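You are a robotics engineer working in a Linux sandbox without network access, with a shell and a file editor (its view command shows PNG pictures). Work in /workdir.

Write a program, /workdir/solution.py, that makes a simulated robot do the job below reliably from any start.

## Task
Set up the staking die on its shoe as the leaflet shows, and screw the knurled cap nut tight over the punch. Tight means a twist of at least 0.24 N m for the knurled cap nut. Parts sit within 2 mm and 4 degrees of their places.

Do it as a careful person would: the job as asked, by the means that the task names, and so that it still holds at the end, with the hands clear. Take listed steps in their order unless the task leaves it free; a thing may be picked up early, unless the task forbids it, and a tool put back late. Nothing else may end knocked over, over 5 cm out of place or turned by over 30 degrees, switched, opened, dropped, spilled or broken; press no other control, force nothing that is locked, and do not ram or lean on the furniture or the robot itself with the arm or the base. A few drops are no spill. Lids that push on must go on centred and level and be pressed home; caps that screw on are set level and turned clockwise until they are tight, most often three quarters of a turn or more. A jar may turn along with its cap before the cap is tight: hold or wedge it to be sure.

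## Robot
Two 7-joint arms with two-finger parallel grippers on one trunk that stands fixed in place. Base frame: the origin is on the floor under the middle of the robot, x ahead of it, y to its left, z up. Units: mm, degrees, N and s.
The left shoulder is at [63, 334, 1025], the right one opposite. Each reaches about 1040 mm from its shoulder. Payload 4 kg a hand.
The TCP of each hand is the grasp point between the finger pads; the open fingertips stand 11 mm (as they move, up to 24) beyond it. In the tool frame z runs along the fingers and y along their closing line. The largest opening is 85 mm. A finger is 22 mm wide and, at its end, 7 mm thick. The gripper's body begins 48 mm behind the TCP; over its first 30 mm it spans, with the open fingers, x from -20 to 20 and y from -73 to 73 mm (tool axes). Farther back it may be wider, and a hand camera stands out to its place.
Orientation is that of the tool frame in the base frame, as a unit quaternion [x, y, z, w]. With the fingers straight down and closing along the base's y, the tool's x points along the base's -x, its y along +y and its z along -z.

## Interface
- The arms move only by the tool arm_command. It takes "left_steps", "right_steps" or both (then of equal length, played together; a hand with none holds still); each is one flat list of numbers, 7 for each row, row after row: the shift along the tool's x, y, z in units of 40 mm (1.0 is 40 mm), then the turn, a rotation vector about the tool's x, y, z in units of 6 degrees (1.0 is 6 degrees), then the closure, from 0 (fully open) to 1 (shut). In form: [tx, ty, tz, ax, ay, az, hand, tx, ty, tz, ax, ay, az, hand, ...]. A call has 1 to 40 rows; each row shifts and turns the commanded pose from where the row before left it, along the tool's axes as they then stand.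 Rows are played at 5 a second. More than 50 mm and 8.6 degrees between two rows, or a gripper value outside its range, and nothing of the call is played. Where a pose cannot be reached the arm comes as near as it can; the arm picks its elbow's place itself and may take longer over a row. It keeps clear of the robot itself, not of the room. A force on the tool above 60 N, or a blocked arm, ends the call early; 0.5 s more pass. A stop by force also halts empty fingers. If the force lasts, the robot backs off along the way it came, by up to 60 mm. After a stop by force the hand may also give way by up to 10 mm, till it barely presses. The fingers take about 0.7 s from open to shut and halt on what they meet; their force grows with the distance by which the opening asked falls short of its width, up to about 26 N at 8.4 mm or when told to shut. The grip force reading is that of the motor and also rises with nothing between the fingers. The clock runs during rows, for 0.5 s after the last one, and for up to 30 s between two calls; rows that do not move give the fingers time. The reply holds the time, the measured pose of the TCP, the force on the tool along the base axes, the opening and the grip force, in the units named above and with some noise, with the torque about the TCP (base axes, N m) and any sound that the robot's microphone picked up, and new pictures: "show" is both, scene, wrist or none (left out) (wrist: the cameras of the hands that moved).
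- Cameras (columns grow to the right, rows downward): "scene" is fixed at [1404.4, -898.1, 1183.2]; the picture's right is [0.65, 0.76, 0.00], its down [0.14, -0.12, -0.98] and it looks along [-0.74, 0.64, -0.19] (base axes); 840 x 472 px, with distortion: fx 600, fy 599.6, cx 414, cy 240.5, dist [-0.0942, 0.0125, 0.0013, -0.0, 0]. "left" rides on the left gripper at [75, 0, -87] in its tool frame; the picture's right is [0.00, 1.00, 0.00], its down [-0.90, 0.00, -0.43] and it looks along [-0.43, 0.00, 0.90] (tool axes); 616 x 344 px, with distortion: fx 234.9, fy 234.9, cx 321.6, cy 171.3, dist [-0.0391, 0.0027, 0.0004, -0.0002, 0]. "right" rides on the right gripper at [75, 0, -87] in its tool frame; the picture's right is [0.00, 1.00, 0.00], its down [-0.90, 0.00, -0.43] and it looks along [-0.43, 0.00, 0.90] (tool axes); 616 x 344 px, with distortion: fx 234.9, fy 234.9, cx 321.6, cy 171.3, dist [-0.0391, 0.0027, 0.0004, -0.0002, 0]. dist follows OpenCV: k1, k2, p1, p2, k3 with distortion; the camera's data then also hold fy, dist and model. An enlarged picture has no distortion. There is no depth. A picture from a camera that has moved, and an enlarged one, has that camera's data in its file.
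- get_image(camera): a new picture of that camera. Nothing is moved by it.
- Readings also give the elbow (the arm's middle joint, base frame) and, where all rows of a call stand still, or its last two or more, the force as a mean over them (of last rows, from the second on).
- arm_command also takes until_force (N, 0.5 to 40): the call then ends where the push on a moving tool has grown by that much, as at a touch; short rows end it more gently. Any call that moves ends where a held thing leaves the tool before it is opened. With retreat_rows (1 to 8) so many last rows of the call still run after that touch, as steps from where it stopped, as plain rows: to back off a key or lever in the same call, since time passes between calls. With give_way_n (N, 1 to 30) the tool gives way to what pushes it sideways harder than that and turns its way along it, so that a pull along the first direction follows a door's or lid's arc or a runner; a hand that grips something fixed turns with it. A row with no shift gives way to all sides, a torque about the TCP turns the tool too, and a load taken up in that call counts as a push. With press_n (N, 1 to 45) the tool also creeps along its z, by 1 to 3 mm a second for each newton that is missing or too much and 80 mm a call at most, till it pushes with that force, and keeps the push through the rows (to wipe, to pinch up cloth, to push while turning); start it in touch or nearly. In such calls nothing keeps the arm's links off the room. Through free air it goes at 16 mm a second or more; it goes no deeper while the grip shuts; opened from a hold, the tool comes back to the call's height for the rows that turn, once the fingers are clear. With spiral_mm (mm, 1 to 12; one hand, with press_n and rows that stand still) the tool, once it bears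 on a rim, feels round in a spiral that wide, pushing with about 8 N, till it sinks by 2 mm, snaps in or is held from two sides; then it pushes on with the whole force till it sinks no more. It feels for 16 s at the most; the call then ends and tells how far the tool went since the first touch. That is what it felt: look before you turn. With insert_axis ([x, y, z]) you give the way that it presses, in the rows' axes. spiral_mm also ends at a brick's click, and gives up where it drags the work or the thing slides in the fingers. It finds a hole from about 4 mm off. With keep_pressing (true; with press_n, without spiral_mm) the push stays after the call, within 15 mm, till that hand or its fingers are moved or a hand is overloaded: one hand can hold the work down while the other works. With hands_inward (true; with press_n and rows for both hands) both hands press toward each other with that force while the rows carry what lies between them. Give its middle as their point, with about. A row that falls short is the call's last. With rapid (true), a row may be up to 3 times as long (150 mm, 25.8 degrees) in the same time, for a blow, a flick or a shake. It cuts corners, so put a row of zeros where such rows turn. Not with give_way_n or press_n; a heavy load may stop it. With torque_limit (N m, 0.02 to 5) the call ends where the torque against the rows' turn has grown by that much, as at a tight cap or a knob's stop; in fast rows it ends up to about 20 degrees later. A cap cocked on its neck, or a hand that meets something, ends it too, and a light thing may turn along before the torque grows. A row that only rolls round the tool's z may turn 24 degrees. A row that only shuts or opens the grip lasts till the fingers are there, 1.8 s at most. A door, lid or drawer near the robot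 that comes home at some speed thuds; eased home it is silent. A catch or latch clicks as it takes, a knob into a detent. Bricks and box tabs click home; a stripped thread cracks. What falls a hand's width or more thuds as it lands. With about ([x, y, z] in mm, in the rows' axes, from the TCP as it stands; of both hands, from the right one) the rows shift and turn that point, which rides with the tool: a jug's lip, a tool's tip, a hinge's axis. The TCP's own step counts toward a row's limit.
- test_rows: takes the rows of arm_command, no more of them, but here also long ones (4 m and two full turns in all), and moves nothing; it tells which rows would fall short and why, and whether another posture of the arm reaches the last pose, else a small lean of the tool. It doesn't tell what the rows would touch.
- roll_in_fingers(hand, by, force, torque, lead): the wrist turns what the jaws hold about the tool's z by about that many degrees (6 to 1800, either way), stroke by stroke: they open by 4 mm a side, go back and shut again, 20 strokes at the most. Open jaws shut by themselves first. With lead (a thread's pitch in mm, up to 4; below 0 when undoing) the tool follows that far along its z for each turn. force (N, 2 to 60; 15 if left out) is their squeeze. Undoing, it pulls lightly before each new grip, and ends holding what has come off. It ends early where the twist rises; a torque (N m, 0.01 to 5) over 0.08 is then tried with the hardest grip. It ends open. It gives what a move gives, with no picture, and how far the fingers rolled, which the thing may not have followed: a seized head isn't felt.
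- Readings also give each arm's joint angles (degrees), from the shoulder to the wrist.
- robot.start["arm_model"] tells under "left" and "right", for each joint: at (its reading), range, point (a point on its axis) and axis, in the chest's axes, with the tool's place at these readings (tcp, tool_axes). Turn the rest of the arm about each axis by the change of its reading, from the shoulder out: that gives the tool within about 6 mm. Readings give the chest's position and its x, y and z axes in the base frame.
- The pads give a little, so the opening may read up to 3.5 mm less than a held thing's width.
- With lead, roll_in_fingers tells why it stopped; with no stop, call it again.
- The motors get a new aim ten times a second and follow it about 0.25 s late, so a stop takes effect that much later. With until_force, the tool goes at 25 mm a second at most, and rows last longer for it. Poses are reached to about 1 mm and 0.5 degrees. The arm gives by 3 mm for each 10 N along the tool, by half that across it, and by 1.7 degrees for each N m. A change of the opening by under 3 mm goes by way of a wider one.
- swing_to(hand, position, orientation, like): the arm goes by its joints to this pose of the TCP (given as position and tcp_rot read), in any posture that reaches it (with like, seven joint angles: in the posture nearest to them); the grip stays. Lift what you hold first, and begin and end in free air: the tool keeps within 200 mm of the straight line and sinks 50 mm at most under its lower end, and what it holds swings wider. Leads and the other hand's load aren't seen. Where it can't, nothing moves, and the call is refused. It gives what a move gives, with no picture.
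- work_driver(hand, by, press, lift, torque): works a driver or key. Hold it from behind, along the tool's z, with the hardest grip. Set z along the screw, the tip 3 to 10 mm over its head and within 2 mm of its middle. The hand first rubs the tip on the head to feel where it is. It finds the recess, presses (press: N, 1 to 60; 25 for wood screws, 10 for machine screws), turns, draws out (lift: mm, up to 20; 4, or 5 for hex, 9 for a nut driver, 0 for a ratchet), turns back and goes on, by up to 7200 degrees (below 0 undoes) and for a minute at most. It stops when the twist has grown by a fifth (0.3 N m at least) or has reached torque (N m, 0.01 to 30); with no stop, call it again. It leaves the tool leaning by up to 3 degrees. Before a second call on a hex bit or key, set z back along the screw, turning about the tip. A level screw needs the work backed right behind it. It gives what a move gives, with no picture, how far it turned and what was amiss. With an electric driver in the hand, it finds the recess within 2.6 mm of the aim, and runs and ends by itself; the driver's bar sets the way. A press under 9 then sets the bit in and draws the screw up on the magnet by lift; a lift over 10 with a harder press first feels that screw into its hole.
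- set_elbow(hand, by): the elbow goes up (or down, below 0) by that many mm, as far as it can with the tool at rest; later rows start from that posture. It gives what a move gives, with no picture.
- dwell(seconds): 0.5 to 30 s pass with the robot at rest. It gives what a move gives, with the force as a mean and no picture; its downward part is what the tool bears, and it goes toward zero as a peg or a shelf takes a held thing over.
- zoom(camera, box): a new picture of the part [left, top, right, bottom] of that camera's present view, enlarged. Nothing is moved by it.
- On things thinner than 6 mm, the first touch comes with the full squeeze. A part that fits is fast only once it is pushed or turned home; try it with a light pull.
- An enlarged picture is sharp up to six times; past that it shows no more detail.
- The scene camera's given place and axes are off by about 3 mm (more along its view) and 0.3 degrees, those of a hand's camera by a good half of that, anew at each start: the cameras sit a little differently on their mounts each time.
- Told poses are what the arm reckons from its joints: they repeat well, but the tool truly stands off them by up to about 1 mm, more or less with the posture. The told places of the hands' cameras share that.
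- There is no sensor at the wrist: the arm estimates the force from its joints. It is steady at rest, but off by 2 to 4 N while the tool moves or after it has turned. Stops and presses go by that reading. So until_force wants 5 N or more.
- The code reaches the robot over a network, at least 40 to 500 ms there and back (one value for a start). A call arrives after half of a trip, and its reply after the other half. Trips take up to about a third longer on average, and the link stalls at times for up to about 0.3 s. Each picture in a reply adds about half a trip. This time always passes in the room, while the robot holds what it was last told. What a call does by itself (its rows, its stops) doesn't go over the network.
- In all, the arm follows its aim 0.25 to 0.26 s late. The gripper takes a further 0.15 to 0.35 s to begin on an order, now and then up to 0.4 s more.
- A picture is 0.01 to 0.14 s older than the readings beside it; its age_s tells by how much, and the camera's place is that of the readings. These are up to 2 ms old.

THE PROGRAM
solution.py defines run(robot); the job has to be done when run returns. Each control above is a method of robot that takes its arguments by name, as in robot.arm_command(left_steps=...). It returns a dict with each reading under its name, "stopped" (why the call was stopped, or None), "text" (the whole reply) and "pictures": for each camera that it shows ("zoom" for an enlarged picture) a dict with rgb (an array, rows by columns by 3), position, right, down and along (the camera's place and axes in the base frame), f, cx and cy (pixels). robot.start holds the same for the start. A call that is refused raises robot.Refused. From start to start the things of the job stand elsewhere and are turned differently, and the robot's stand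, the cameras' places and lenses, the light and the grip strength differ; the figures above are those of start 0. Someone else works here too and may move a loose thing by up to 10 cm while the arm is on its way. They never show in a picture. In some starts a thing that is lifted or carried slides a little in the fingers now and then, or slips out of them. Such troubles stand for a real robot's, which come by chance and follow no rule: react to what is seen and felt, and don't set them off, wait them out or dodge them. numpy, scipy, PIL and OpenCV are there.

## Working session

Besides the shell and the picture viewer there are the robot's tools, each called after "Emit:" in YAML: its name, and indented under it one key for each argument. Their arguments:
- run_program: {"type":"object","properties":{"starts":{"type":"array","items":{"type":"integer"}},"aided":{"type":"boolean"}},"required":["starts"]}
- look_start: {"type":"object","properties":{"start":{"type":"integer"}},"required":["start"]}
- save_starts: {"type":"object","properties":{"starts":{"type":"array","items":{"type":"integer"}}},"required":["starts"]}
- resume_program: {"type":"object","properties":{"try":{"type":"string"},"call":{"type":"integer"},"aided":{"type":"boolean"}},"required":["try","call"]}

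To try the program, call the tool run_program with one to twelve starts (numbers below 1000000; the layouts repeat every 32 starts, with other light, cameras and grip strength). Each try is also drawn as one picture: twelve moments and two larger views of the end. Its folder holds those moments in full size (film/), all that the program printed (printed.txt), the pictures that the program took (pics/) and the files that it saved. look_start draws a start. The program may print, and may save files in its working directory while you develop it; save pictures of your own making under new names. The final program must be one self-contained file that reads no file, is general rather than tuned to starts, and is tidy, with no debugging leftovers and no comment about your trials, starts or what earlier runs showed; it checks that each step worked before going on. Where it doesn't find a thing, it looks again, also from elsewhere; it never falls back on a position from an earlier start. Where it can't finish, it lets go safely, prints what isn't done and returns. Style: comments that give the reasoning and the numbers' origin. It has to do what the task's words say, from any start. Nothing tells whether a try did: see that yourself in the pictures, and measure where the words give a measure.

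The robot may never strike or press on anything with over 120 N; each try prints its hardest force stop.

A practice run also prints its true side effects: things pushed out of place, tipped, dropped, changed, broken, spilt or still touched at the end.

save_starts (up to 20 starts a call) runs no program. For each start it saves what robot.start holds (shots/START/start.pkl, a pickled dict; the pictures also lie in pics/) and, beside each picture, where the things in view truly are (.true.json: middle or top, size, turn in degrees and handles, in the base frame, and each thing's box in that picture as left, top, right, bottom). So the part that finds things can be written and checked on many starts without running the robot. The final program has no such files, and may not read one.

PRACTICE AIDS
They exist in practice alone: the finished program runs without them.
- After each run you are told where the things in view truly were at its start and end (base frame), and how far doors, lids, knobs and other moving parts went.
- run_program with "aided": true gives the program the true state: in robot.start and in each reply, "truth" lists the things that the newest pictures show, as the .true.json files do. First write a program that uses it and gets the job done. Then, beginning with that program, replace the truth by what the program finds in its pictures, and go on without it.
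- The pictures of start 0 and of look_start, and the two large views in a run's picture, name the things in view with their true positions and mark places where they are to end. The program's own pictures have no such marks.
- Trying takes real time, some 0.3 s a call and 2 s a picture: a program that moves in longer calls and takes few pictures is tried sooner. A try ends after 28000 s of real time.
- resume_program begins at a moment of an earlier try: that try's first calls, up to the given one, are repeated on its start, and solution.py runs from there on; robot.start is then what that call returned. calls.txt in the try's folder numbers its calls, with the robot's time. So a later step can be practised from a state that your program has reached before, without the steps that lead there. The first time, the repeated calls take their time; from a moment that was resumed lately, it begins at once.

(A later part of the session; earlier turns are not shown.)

```bash
cd /workdir && ls && wc -l src/* exp/* && cat build.sh && cat src/10_geometry.py src/20_shapes.py src/21_dims.py src/22_hand.py
```

```text
build.sh
exp
mont.py
pics
runs
shots
solution.py
src
start0
tab.py
v
    89 src/10_geometry.py
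   148 src/20_shapes.py
    54 src/21_dims.py
    31 src/22_hand.py
   222 src/30_pictures.py
   118 src/40_search.py
    91 src/45_bench.py
    78 src/50_kinematics.py
   196 src/60_arm.py
   107 src/70_grasps.py
   176 src/80_eyes.py
   230 src/90_job.py
     0 exp/b1.pkl
    71 exp/base.py
    61 exp/bundle.py
    22 exp/col.py
    74 exp/dev.py
    13 exp/g1.py
    19 exp/leaf.py
    24 exp/lib.py
    14 exp/m1.py
    14 exp/m2.py
   226 exp/manual.py
     1 exp/p1.py
     0 exp/poses1.pkl
    17 exp/rect.py
    18 exp/t1.py
    17 exp/t2.py
    11 exp/tk.py
  2142 total
#!/bin/sh
cd /workdir; cat src/*.py > solution.py; for f in "$@"; do cat exp/$f.py >> solution.py; done; python3 -c "
import time;t=time.time();exec(open('solution.py').read());print('ok %.1f'%(time.time()-t))"; date
from collections import namedtuple
from contextlib import suppress
from functools import cached_property

import cv2
import numpy as np
from scipy import ndimage
from scipy.linalg import block_diag
from scipy.spatial import cKDTree
from scipy.spatial.transform import Rotation

# ---------------------------------------------------------------------------
# Geometry. Poses are 4x4 matrices (or stacks of them); mm and degrees.
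# ---------------------------------------------------------------------------

X, Y, Z = np.eye(3)
RANDOM = np.random.default_rng(0)


def unit(v):
    return v / np.maximum(np.linalg.norm(v, axis=-1, keepdims=True), 1e-12)


def pose(rot=np.eye(3), at=(0, 0, 0)):
    rot, at = np.asarray(rot, float), np.asarray(at, float)
    T = np.zeros(np.broadcast_shapes(rot.shape[:-2], at.shape[:-1]) + (4, 4))
    T[..., :3, :3], T[..., :3, 3], T[..., 3, 3] = rot, at, 1
    return T


def shift(by):
    return pose(at=by)


def turn(axis, degrees=1.0):
    vec = np.radians(np.asarray(degrees, float))[..., None] * axis
    rot = Rotation.from_rotvec(vec.reshape(-1, 3)).as_matrix()
    return pose(rot.reshape(vec.shape[:-1] + (3, 3)))


def inverse(T):
    rot = np.swapaxes(T[..., :3, :3], -1, -2)
    return pose(rot, -(rot @ T[..., :3, 3:])[..., 0])


def carry(T, points):
    """Points (n, 3) through one pose, or through each of a stack."""
    return points @ np.swapaxes(T[..., :3, :3], -1, -2) + T[..., None, :3, 3]


def carry_balls(T, balls):
    points = carry(T, balls[:, :3])
    return np.concatenate([points, np.broadcast_to(balls[:, 3:], points[..., :1].shape)], -1)


def as_balls(points, radius=0.0):
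    return np.concatenate([points, np.full(points[..., :1].shape, radius)], -1)


def turn_vector(A, B):
    """The turn from pose A to pose B, in A's axes."""
    return Rotation.from_matrix(A[:3, :3].T @ B[:3, :3]).as_rotvec(degrees=True)


def angle(a, b):
    return np.degrees(np.arccos(np.clip(np.sum(unit(a) * unit(b), -1), -1, 1)))


def heading(v):
    return np.degrees(np.arctan2(v[..., 1], v[..., 0]))


def pointing(way, start=Z):
    """The least turn that takes one direction to another."""
    return turn(unit(np.cross(start, way) + 1e-9 * X), angle(start, way))


def between(A, B, mm=40.0, degrees=8.0):
    """Even steps on the straight way from pose A, ending with B; by default as long as a row may be."""
    way, twist = B[:3, 3] - A[:3, 3], turn_vector(A, B)
    count = int(max(np.linalg.norm(way) / mm, np.linalg.norm(twist) / degrees)) + 1
    share = np.arange(1, count + 1) / count
    return shift(share[:, None] * way) @ A @ turn(twist, share)


def grid(*axes):
    return np.stack(np.meshgrid(*axes, indexing="ij"), -1).reshape(-1, len(axes)).astype(float)


# ---------------------------------------------------------------------------
# Shapes. One model of each thing serves to find it in pictures and to keep
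# the hand clear of it.
# ---------------------------------------------------------------------------

TINTS = ("dark", "grey", "bleached", "green", "red", "orange", "brass", "other")
GREEN = TINTS.index("green")
# Directions about 20 degrees apart, spread over the sphere by the golden angle.
ASPECTS = (turn(Z, 137.5 * np.arange(120)) @ turn(Y, np.degrees(np.arccos(np.linspace(1, -1, 120)))))[:, :3, 2]


class Sweep:
    """A profile of (radius, z) pairs, z rising, swept round a vertical axis or round a core rectangle."""

    def __init__(self, *profile, at=(0, 0), core=(0, 0), hole=False):
        self.r, self.z = np.array(profile, float).T
        self.at, self.core, self.hole = np.array(at, float), np.array(core, float), hole

    def distance(self, p):
        """Distance from the surface, below zero inside."""
        out = np.abs(p[..., :2] - self.at) - self.core
        aside = np.hypot(np.maximum(out[..., 0], 0), np.maximum(out[..., 1], 0))
        aside += np.minimum(np.maximum(out[..., 0], out[..., 1]), 0) - np.interp(p[..., 2], self.z, self.r)
        beyond = np.maximum(self.z[0] - p[..., 2], p[..., 2] - self.z[-1]) - 0.5 * self.hole  # holes cut through
        return np.hypot(np.maximum(aside, 0), np.maximum(beyond, 0)) + np.minimum(np.maximum(aside, beyond), 0)

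    def rim(self, r, z, step):
        """Points and tangents of the loop at (r, z): four arcs and four straight sides."""
        a, b = self.core
        ends = np.cumsum([0] + [np.pi * r / 2, 2 * a, np.pi * r / 2, 2 * b] * 2)
        count = max(12, int(ends[-1] / step))
        run = (np.arange(count) + 0.5) * ends[-1] / count
        way = np.interp(run, ends, np.pi / 2 * np.array([0, 1, 1, 2, 2, 3, 3, 4, 4]))
        x = np.interp(run, ends, [a, a, -a, -a, -a, -a, a, a, a]) + r * np.cos(way) + self.at[0]
        y = np.interp(run, ends, [b, b, b, b, -b, -b, -b, -b, b]) + r * np.sin(way) + self.at[1]
        return np.column_stack([x, y, 0 * x + z, -np.sin(way), np.cos(way), 0 * x])

    def outline(self, eye, step):
        """Points and tangents where the line of sight grazes the round walls."""
        lines = [np.zeros((0, 6))]
        to = eye[:2] - self.at
        for r0, r1, z0, z1 in zip(self.r, self.r[1:], self.z, self.z[1:]):
            if self.hole or self.core.any() or z1 - z0 < 2:
                continue
            graze = (r0 + (r1 - r0) * (eye[2] - z0) / (z1 - z0)) / (np.hypot(*to) + 1e-9)
            for side in (-1, 1) if abs(graze) < 1 else ():
                way = np.arctan2(to[1], to[0]) + side * np.arccos(graze)
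                out = np.array([np.cos(way), np.sin(way), 0])
                count = max(1, round((z1 - z0) / step))
                along = out * (r1 - r0) + Z * (z1 - z0)
                points = [*self.at, z0] + out * r0 + np.outer((np.arange(count) + 0.5) / count, along)
                lines.append(np.hstack([points, np.tile(unit(along), (count, 1))]))
        return np.vstack(lines)


class Shape:
    """A rigid thing made of sweeps; its z axis is up when it sits in the die.

    `usual` is the share of its edges that pictures usually show, `rests` are
    the turns in which it can lie, and the tints tell how well each class of
    colour speaks for it.
    """

    def __init__(self, name, *sweeps, usual, rests=(np.eye(4),), **tints):
        self.name, self.sweeps, self.usual, self.rests = name, sweeps, usual, np.array(rests)
        self.tints = np.array([tints.get(tint, 0) for tint in TINTS], np.float32)
        self.loose = len(rests) > 1
        self.low = np.min([[*(s.at - s.core - s.r.max()), s.z[0]] for s in sweeps], 0)
        self.high = np.max([[*(s.at + s.core + s.r.max()), s.z[-1]] for s in sweeps], 0)
        self.size, self.middle = self.high - self.low, (self.low + self.high) / 2
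        self.corners = grid(*zip(self.low, self.high))
        self.round = not sweeps[0].core.any()
        self.step = np.clip(self.size.max() / 80, 0.8, 4)
        self.rims = np.vstack([s.rim(r, z, self.step) for s in sweeps for r, z in zip(s.r, s.z)])
        self.sketches = np.full((len(ASPECTS), 64, 6), np.nan, np.float32)

    @cached_property
    def filling(self):
        """Points well inside: from any side they show in the shape's own colour."""
        points = RANDOM.uniform(self.low, self.high, (3000, 3))
        return points[self.distance(points) < -min(1.5, self.size.min() / 4)][:20]

    @cached_property
    def balls(self):
        return as_balls(self.rims[::len(self.rims) // 80, :3])

    def centre(self, T):
        return carry(T, self.middle[None])[..., 0, :]

    def lowest(self, T):
        return (T[..., 2, :3] @ self.rims[::3, :3].T).min(-1) + T[..., 2, 3]

    def distance(self, p, holes=True):
        d = np.min([s.distance(p) for s in self.sweeps if not s.hole], 0)
        return np.max([d] + [-s.distance(p) for s in self.sweeps if s.hole and holes], 0)

    def hides(self, points, eye):
        """Which points this shape covers from the eye (all in its own frame)."""
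        way = unit(eye - points) + 1e-9
        a, b = (self.low - points) / way, (self.high - points) / way
        run, leave = np.maximum(np.minimum(a, b).max(1), 0) + 0.4, np.maximum(a, b).min(1)
        hidden = np.zeros(len(points), bool)
        for stride in np.geomspace(0.4, 12, 24):
            going = np.flatnonzero(~hidden & (run < leave))
            if not len(going):
                break
            d = self.distance(points[going] + run[going, None] * way[going])
            hidden[going] = d < -0.05
            run[going] += np.maximum(d, stride)
        return hidden

    def edges(self, eye):
        """Points and tangents of the edges that show from the eye."""
        edges = np.vstack([self.rims] + [s.outline(eye, self.step) for s in self.sweeps])
        return edges[~self.hides(edges[:, :3], eye)]

    def sketch(self, toward):
        """A few of the edges that show from each direction, worked out once for the nearest aspect."""
        aspect = (toward @ ASPECTS.T).argmax(1)
        for i in np.unique(aspect[np.isnan(self.sketches[aspect, 0, 0])]):
            edges = self.edges(self.middle + 400 * ASPECTS[i])
            self.sketches[i] = edges[np.linspace(0, len(edges) - 1, self.sketches.shape[1]).astype(int)]
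        return self.sketches[aspect]


class Thing:
    """A shape, and where it was seen last."""

    def __init__(self, shape, T):
        self.shape, self.pose = shape, T

    @property
    def centre(self):
        return self.shape.centre(self.pose)

    def hides(self, points, eye):
        back = inverse(self.pose)
        return self.shape.hides(carry(back, points), carry(back, np.atleast_2d(eye)))

    def room(self, balls):
        """How far each ball (x, y, z, radius) is from it; beyond 25 mm only roughly."""
        local = carry(inverse(self.pose), balls[:, :3])
        gap = (np.abs(local - self.shape.middle) - self.shape.size / 2).max(1)
        near = gap - balls[:, 3] < 25
        gap[near] = self.shape.distance(local[near], holes=False)
        return gap - balls[:, 3]


def rod(r, z0, z1, **where):
    return Sweep((r, z0), (r, z1), **where)


def slab(length, width, z0, z1, corner=0.5, **where):
    return rod(corner, z0, z1, core=(length / 2 - corner, width / 2 - corner), **where)


def screws(x, y, z):
    return [rod(3.3, z, z + 0.8, at=at) for at in grid([-x, x], [-y, y])]


ROUND_RESTS = turn(Y, [0, 90, 180])
FLAT_RESTS = [*turn(X, [0, 0, 0, 180, 180, 90, -90]), *turn(Y, [90, -90])]

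# Sizes as measured in enlarged pictures from several sides, good to about 0.1 mm.
SHOE = Shape("shoe", Sweep((1.5, 0.8), (1.5, 19), (0.5, 20), core=(83.5, 48.5)), *screws(76, 41, 20),
             Sweep((10, 8.2), (10, 18.5), (11.5, 20), hole=True),
             *[Sweep((8, 20), (8, 89), (6, 92), at=(62 * s, 0)) for s in (-1, 1)],
             *[Sweep((3, 20), (3, 28), (2, 29), at=(31 * s, 15 * s)) for s in (-1, 1)],
             usual=0.5, dark=1, grey=1, bleached=1)
BUSH = Shape("brass anvil bush", Sweep((8.7, 0), (9.7, 1), (9.7, 11.5), (14, 11.5), (14, 22.5), (13, 23.5)),
             rod(2, 21.5, 23.5, hole=True),
             usual=0.35, rests=ROUND_RESTS, brass=1, bleached=0.7, orange=0.3, dark=0.2, green=0.2)
NEST = Shape("orange nest plate", slab(86, 56, 0.4, 9.7, 5.3), rod(14.4, 0.4, 9.7, hole=True),
             *[rod(3.2, 0.4, 9.7, at=(31 * s, 15 * s), hole=True) for s in (-1, 1)],
             *[slab(15.5, 11.5, 9.7, 15.6, at=(32 * s, -18 * s)) for s in (-1, 1)],
             usual=0.65, rests=FLAT_RESTS, orange=1, red=0.6, brass=0.5)
COLLAR = Shape("red stop collar", Sweep((13.2, 0), (14, 0.8), (14, 39.2), (13.2, 40)),
               Sweep((9.45, 0), (8.25, 1.2), (8.25, 38.8), (9.45, 40), hole=True),
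               usual=0.4, rests=ROUND_RESTS[:2], red=1, orange=0.4, dark=0.3)
PLATE = Shape("punch plate", slab(159.4, 51.5, 0.6, 13.7, 8), rod(11.8, 13.7, 28),
              Sweep((5.1, 0.6), (5.1, 26.5), (6.5, 28), hole=True),
              *[rod(8.3, 0.6, 13.7, at=(62 * s, 0), hole=True) for s in (-1, 1)],
              usual=0.65, rests=FLAT_RESTS, grey=1, bleached=1, dark=0.6, green=0.1)
PUNCH = Shape("black staking punch",
              Sweep((1.5, 0), (2.5, 2), (2.5, 8), (5, 13), (5, 52), (9, 52), (9, 62), (8, 63)),
              usual=0.4, rests=turn(Y, [84, 84, 84, 180]), dark=1, grey=0.8, bleached=0.3)
NUT = Shape("knurled cap nut", Sweep((17.5, 0), (17.5, 23.5), (16, 25)), rod(12, 0, 21, hole=True),
            usual=0.4, rests=ROUND_RESTS, grey=1, bleached=1, dark=0.7, green=0.2)
PEG_RACK = Shape("rack with pegs", slab(76, 310, 0.6, 13.6, 6), *screws(30.5, 147.5, 13.6),
                 rod(10, 0.6, 13.6, at=(0, -120), hole=True), rod(7, 13.6, 24, at=(0, -60)), rod(7, 13.6, 24),
                 rod(11, 13.6, 22, at=(0, 60)), rod(11, 13.6, 55.6, at=(0, 120)),
                 rod(5.2, 13.6, 55.6, at=(0, 120), hole=True),
                 usual=0.65, dark=1, grey=1, bleached=1)
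RIB_RACK = Shape("rack with ribs", slab(90, 310, 0, 6, 6), *screws(37.5, 147.5, 6),
                 *[slab(49.5, 8, 6, 14, at=(0, y)) for y in (-128, -72, 15, 95)],
                 usual=0.5, dark=1, grey=1, bleached=1)
# The leaflet's board and the frames printed on it.
LEAFLET = Shape("leaflet", slab(420, 300, -2, 0), Sweep((0.5, 0), core=(201, 130), at=(0, -11)),
                Sweep((0.5, 0), core=(201, 43), at=(0, -11)), Sweep((0.5, 0), core=(100, 86), at=(0, 32)),
                usual=0.6, rests=turn(X, [62]), dark=1, grey=1, bleached=1, orange=0.7, brass=0.7)


def fingertip(width):
    """How far the fingertips stand beyond the TCP: they swing on links of 57.5 mm, from 11 mm when open."""
    return np.sqrt(57.5 ** 2 - (width / 2 - 5.5) ** 2) - 33


def finger_balls(width, tip):
    """Both fingers as balls (x, y, z, radius) in the tool frame: the pads first, then their links."""
    half = width / 2
    one = np.vstack([grid([-7.5, -2.5, 2.5, 7.5], [half + 3.75], tip - np.array([4, 9, 15, 21, 27, 33]), [4.3]),
                     grid([0], [half + 7.5], [tip - 24, tip - 32], [7]),
                     grid([-12, 0, 12], [half + 9], [tip - 46], [10]),
                     grid([-6, 6], [half + 24], [tip - 51], [12]),
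                     grid([-11, 11], [half / 2 + 10], [tip / 2 - 62], [11]),
                     grid([-6, 6], [half / 2 + 42], [tip / 2 - 66], [14]),
                     grid([0], [57], [1.6 * tip - 103], [17])])
    return np.stack([one, one * [1, -1, 1, 1]], 1).reshape(-1, 4)


PAD_BALLS = 52
# The gripper's body, the wrist, the camera, the box behind it and the plug opposite, each with a few mm to spare.
BODY_BALLS = np.vstack([grid([-20, 0, 20], [-26, 0, 26], [-85], [21]), grid([0], [0], [-112, -137], [46]),
                        grid([0], [0], [-168, -200, -235, -270], [52]),
                        grid([83], [-8, 8], [-104], [26]), grid([55], [0], [-115], [20]),
                        grid([66], [-32, 0, 32], [-152], [24]), grid([-42], [0], [-100, -118], [22])])


def hand_balls(width, gap=0.0):
    """The whole hand, open by a gap on each side of a width, but reaching as far as when it has shut on it."""
    return np.vstack([finger_balls(width + 2 * gap, fingertip(width)), BODY_BALLS])
```

```bash
cd /workdir && cat src/50_kinematics.py src/60_arm.py
```

```text
# ---------------------------------------------------------------------------
# Arm kinematics
# ---------------------------------------------------------------------------

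class Kinematics:
    """One arm, from the joint axes that robot.start tells."""

    def __init__(self, start, side):
        model = start["arm_model"][side]
        chest = pose(np.array(start["chest axes"]).T, start["chest position"])
        self.low, self.high = np.array(model["range"]).T
        self.points = carry(chest, np.array(model["point"]))
        self.axes = unit(np.array(model["axis"]) @ chest[:3, :3].T)
        self.tool = chest @ pose(Rotation.from_matrix(np.array(model["tool_axes"]).T).as_matrix(), model["tcp"])
        # Wound back to all joints at zero the arm stands straight up, with
        # its joints about z, y, z, y, z, y, z.
        self.tool, self.points, self.axes = (a[0] for a in self.forward(-np.array([model["at"]])))
        self.sense = np.sign(self.axes.sum(1))
        self.shoulder = np.append(self.points[0, :2], self.points[1, 2])
        self.lengths = np.diff([*self.points[[1, 3, 5], 2], self.tool[2, 3]])

    def forward(self, q):
        """Tool poses, joint places and joint axes for postures q (n, 7)."""
        T = np.tile(np.eye(4), (len(q), 1, 1))
        points, axes = [], []
        for point, axis, by in zip(self.points, self.axes, q.T):
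            points.append(T[:, :3, :3] @ point + T[:, :3, 3])
            axes.append(T[:, :3, :3] @ axis)
            T = T @ shift(point) @ turn(axis, by) @ shift(-point)
        return T @ self.tool, np.stack(points, 1), np.stack(axes, 1)

    def follow(self, q, goals, rounds=5):
        """The postures nearest to q that reach the goals, as rows would find them."""
        for _ in range(rounds + 1):
            T, points, axes = self.forward(q)
            twist = Rotation.from_matrix(goals[:, :3, :3] @ np.swapaxes(T[:, :3, :3], 1, 2)).as_rotvec()
            error = np.hstack([(goals[:, :3, 3] - T[:, :3, 3]) / 300, twist])  # 300 mm count as a radian
            J = np.concatenate([np.cross(axes, T[:, None, :3, 3] - points) / 300, axes], 2)
            step = J @ np.linalg.solve(np.swapaxes(J, 1, 2) @ J + 1e-3 * np.eye(6), error[..., None])
            q = q + np.clip(np.degrees(step[..., 0]), -20, 20)
        return np.where(np.linalg.norm(error, axis=1, keepdims=True) < 0.003, q, 999.0)

    def solve(self, goals, swivel):
        """Elbow-up postures for the goals, the elbow swung aside by swivel degrees.

        The closed form for a ball shoulder and wrist gives the first guess;
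        follow() then takes out the few mm by which the real joints are offset.
        """
        upper, fore, hand = self.lengths
        reach = goals[:, :3, 3] - hand * goals[:, :3, 2] - self.shoulder
        far = np.clip(np.linalg.norm(reach, axis=1), 200, upper + fore - 2)
        way = unit(reach)
        up = unit(Z - way * way[:, 2:])
        up = (turn(way, np.broadcast_to(swivel, len(way)))[:, :3, :3] @ up[..., None])[..., 0]
        lift = np.arccos((upper ** 2 + far ** 2 - fore ** 2) / (2 * upper * far))[:, None]
        bend = np.degrees(np.arccos((far ** 2 - upper ** 2 - fore ** 2) / (2 * upper * fore)))
        along, hinge = way * np.cos(lift) + up * np.sin(lift), np.cross(up, way)
        at_elbow = np.stack([np.cross(hinge, along), hinge, along], 2)
        at_wrist = np.swapaxes(at_elbow @ turn(Y, bend)[:, :3, :3], 1, 2) @ goals[:, :3, :3] @ self.tool[:3, :3].T
        q = np.column_stack([*self.ball_joint(at_elbow), bend, *self.ball_joint(at_wrist)])
        return self.follow(q * self.sense, goals)

    @staticmethod
    def ball_joint(R):
        return heading(R[:, :, 2]), angle(R[:, :, 2], Z), heading(R[:, 2] * [-1, 1, 1])

    def room(self, q):
        """Degrees left to the nearest joint end, a stretched elbow or a straight wrist."""
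        return np.minimum(np.minimum(q - self.low, self.high - q).min(-1), np.minimum(q[..., 3] - 12, q[..., 5] - 5))

    def balls(self, q):
        """Upper arm, forearm and wrist as balls, for postures (n, 7)."""
        joints = self.forward(q)[1]
        shoulder, elbow, wrist = (joints[:, None, i] for i in (1, 3, 5))
        share = np.linspace(0.3, 1, 5)[:, None]
        return as_balls(np.hstack([shoulder + share * (elbow - shoulder), elbow + share * (wrist - elbow)]), 68.0)


# ---------------------------------------------------------------------------
# Moving an arm
# ---------------------------------------------------------------------------

class Mishap(Exception):
    """A step went wrong in a way that a new look and a new try may mend."""


class Stuck(Exception):
    """The job can't go on."""


LENS = shift([75, 0, -87])  # the hand camera's place in the tool frame
CAMERA = LENS @ turn(Y, -25.5) @ turn(Z, 90)
SIGHT = LENS @ turn(Y, -14)  # its z runs through the part of the picture that the fingers leave free
TRUNK = np.vstack([grid([0], [0], np.arange(760, 1700, 60), [50]), grid([63], [-334, 334], [800, 880, 960], [60])])


class Arm:
    """One arm with its hand and camera."""

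    def __init__(self, robot, side, bench):
        self.robot, self.side, self.bench = robot, side, bench
        self.kinematics, self.mount = Kinematics(robot.start, side), Mount()
        self.outward = np.sign(self.kinematics.shoulder[1])
        self.other = None
        self.closure = 0.0
        self.load = None  # a Thing in the fingers
        self.held, self.span = None, None  # its pose in the tool frame, and its width between the pads
        # The idle hand waits in front of its shoulder, higher than anything on the bench.
        self.rest = shift([320, 370 * self.outward, 1110]) @ turn(Y, -10) @ turn(X, 180)
        self.note(robot.start)

    def note(self, reply):
        def reading(name):
            return np.array(reply[f"{self.side}_{name}"], float)

        self.pose = pose(Rotation.from_quat(reading("tcp_rot")).as_matrix(), reading("position"))
        self.joints, self.width = reading("joint angles"), reading("grip_width")
        self.force, self.moment, self.squeeze = reading("force"), reading("moment"), reading("grasp_force")

    def after(self, reply):
        """Take in the reply to a move. True if it ended at a touch or a twist that was asked for."""
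        width = self.width
        self.note(reply)
        why = reply["stopped"] or ""
        if self.load:
            self.load.pose = self.pose @ self.held
            if "left the tool" in why or self.width < 0.5 * width:
                name, self.load = self.load.shape.name, None
                raise Mishap(f"the {name} slipped out of the fingers")
        if why and "asked" not in why:
            raise Mishap(why)
        return bool(why)

    def play(self, poses, **options):
        """Go through the poses, one row each. True if a touch ended it."""
        for first in range(0, len(poses), 40):
            path = np.concatenate([[self.pose], poses[first:first + 40]])
            steps = inverse(path[:-1]) @ path[1:]
            twists = Rotation.from_matrix(steps[:, :3, :3]).as_rotvec(degrees=True)
            rows = np.column_stack([steps[:, :3, 3] / 40, twists / 6, np.full(len(steps), self.closure)])
            if self.after(self.robot.arm_command(**{f"{self.side}_steps": rows.ravel().tolist()}, **options)):
                return True
        return False

    def line(self, goal, mm=35.0, **options):
        return self.play(between(self.pose, goal, mm), **options)

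    def creep(self, goal, mm=3.0, force=10):
        """Feel the way to a pose; gives how far short it ends.

        The force is only an estimate and now and then tells of a touch where
        there is none, so a touch counts once a second go gets no further.
        """
        short = np.inf
        for _ in range(6):
            touched = self.line(goal, mm, until_force=force)
            before, short = short, np.linalg.norm((goal - self.pose)[:3, 3])
            if not touched or short < 1.5 or short > before - 1 or self.force @ unit((self.pose - goal)[:3, 3]) > force:
                break
        return short

    def grip(self, width):
        self.closure = float(np.clip(1 - width / 85, 0, 1))
        self.play([self.pose] * 2)

    def zoom(self, box):
        picture = self.robot.zoom(camera=self.side, box=[float(edge) for edge in box])["pictures"]["zoom"]
        fingers = finger_balls(self.width, fingertip(self.width)) + [0, 0, 0, 0.7]
        return View(picture, self.mount, carry_balls(self.pose, fingers))

    def picture(self, points, margin):
        """An enlarged view of the points with a margin (mm) round them."""
        lens = self.robot.start["pictures"][self.side]
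        size = np.array(lens["rgb"].shape[1::-1])
        local = carry(inverse(self.pose @ CAMERA), points)
        depth = np.maximum(local[:, 2:], 30)
        flat = np.vstack([(local[:, :2] - margin) / depth, (local[:, :2] + margin) / depth])
        pixels = np.clip(flat * lens["f"] + [lens["cx"], lens["cy"]], 0, size)
        half = size * max((np.ptp(pixels, axis=0) / size).max(), 1 / 6) / 2
        middle = np.clip((pixels.min(0) + pixels.max(0)) / 2, half, size - half)
        return self.zoom([*(middle - half), *(middle + half)])

    def take(self, part, span):
        """Note that the fingers hold a part. The pads have centred it and turned its faces flat to them."""
        held = inverse(self.pose) @ part.pose
        across = held[1, :3]  # the closing line, in the part's frame
        square = across * [1, 1, 0] if part.shape.round and abs(across[2]) < 0.5 else np.round(across)
        pinch = shift(fingertip(span) * Z)
        self.held = pinch @ pointing(Y, held[:3, :3] @ square) @ inverse(pinch) @ held
        self.load, self.span = part, span

    def balls(self, q):
        load = [carry_balls(self.held, self.load.shape.balls)] if self.load else []
        hand = carry_balls(self.kinematics.forward(q)[0], np.vstack([hand_balls(self.width), *load]))
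        return np.hstack([hand, self.kinematics.balls(q)])

    def room(self, q):
        """For each posture: how far arm, hand and load stay from the room and from the rest of the robot."""
        if self.kinematics.room(q).min() < 0:
            return np.full(len(q), -np.inf)
        balls = self.balls(q)
        robot = np.vstack([TRUNK, self.other.balls(self.other.joints[None])[0, PAD_BALLS::2]])
        outer = balls[:, PAD_BALLS:, None]
        gaps = np.linalg.norm(outer[..., :3] - robot[:, :3], axis=-1) - outer[..., 3] - robot[:, 3]
        return np.minimum(self.bench.room(balls, [self.load]), gaps.min((1, 2)) - 10)

    def can_reach(self, goal):
        return self.room(self.kinematics.follow(self.joints[None], goal[None]))[0] > 0

    def stances(self, poses, *then):
        """The best posture for each pose from which the poses in `then` are reached too, and its cost."""
        swivels = np.tile([0, 18, -18, 36, -36], len(poses))
        q = self.kinematics.solve(np.repeat(poses, 5, 0), swivels)
        spare = self.kinematics.room(q)
        for goals in then:
            good = spare > 3
            reached = self.kinematics.follow(q[good], np.repeat(goals, 5, 0)[good])
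            spare[good] = np.minimum(spare[good], self.kinematics.room(reached))
        good = spare > 3
        balls = np.hstack([self.kinematics.balls(q[good]) + [0, 0, 0, 20],
                           carry_balls(np.repeat(poses, 5, 0)[good], BODY_BALLS[-11:])])
        trunk = np.linalg.norm(balls[:, 2:, None, :3] - TRUNK[:, :3], axis=-1) - balls[:, 2:, 3:] - TRUNK[:, 3]
        good[good] = (self.bench.room(balls[:, :10]) > 15) & (trunk.min((1, 2)) > 35)
        cost = np.where(good, (swivels / 60) ** 2 + (np.maximum(35 - spare, 0) / 25) ** 2, np.inf).reshape(-1, 5)
        return q.reshape(-1, 5, 7)[np.arange(len(poses)), cost.argmin(1)], cost.min(1)

    def travel(self, goal, posture=None):
        """Go to a pose through free air: up no more than needed, across by the joints, and down."""
        kinematics, start = self.kinematics, self.pose
        posture = self.stances(goal[None])[0][0] if posture is None else posture
        ends = [(start, self.joints), (goal, posture)]
        margins = [min(self.room(q[None])[0] - 1.5, 10) for _, q in ends]
        lowest = min(start[2, 3], goal[2, 3])
        for height, inward in grid(lowest + np.array([0, 25, 50, 75, 100, 130, 170, 220, 280, 350]), [0, 0.8]):
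            tops, legs = [], []
            for T, q in ends:
                home = unit((kinematics.shoulder - T[:3, 3]) * [1, 1, 0])
                tops.append(shift(max(height - T[2, 3], 0) * (Z + inward * home)) @ T)
                path = between(T, tops[-1], 15)
                legs.append(kinematics.follow(np.tile(q, (len(path), 1)), path, 8))
            if any(self.room(leg).min() <= margin for leg, margin in zip(legs, margins)):
                continue
            path = between(*tops, 15, 5)
            straight = kinematics.follow(np.tile(legs[0][-1], (len(path), 1)), path, 8)
            if np.abs(straight[-1] - legs[1][-1]).max() < 12 and self.room(straight).min() > min(margins):
                corners = [start, *tops, goal]
                self.play(np.concatenate([between(A, B, 35) for A, B in zip(corners, corners[1:])]))
                return
            swung = np.linspace(legs[0][-1], legs[1][-1], 30)
            sag = min(top[2, 3] for top in tops) - kinematics.forward(swung)[0][:, 2, 3].min()
            if self.room(swung).min() > 18 and sag < 40 and self.swing(*tops, legs[1][-1]):
                self.line(goal)
                return
        raise Mishap(f"the {self.side} arm found no clear way")

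    def swing(self, start, goal, posture):
        if np.linalg.norm((start - self.pose)[:3, 3]) > 2:
            self.line(start)
        try:
            self.after(self.robot.swing_to(hand=self.side, position=goal[:3, 3].tolist(), like=posture.tolist(),
                                           orientation=Rotation.from_matrix(goal[:3, :3]).as_quat().tolist()))
        except self.robot.Refused:
            return False
        return True

    @property
    def parked(self):
        return np.linalg.norm((self.rest - self.pose)[:3, 3]) < 20

    def park(self):
        if not self.parked:
            self.travel(self.rest)
```

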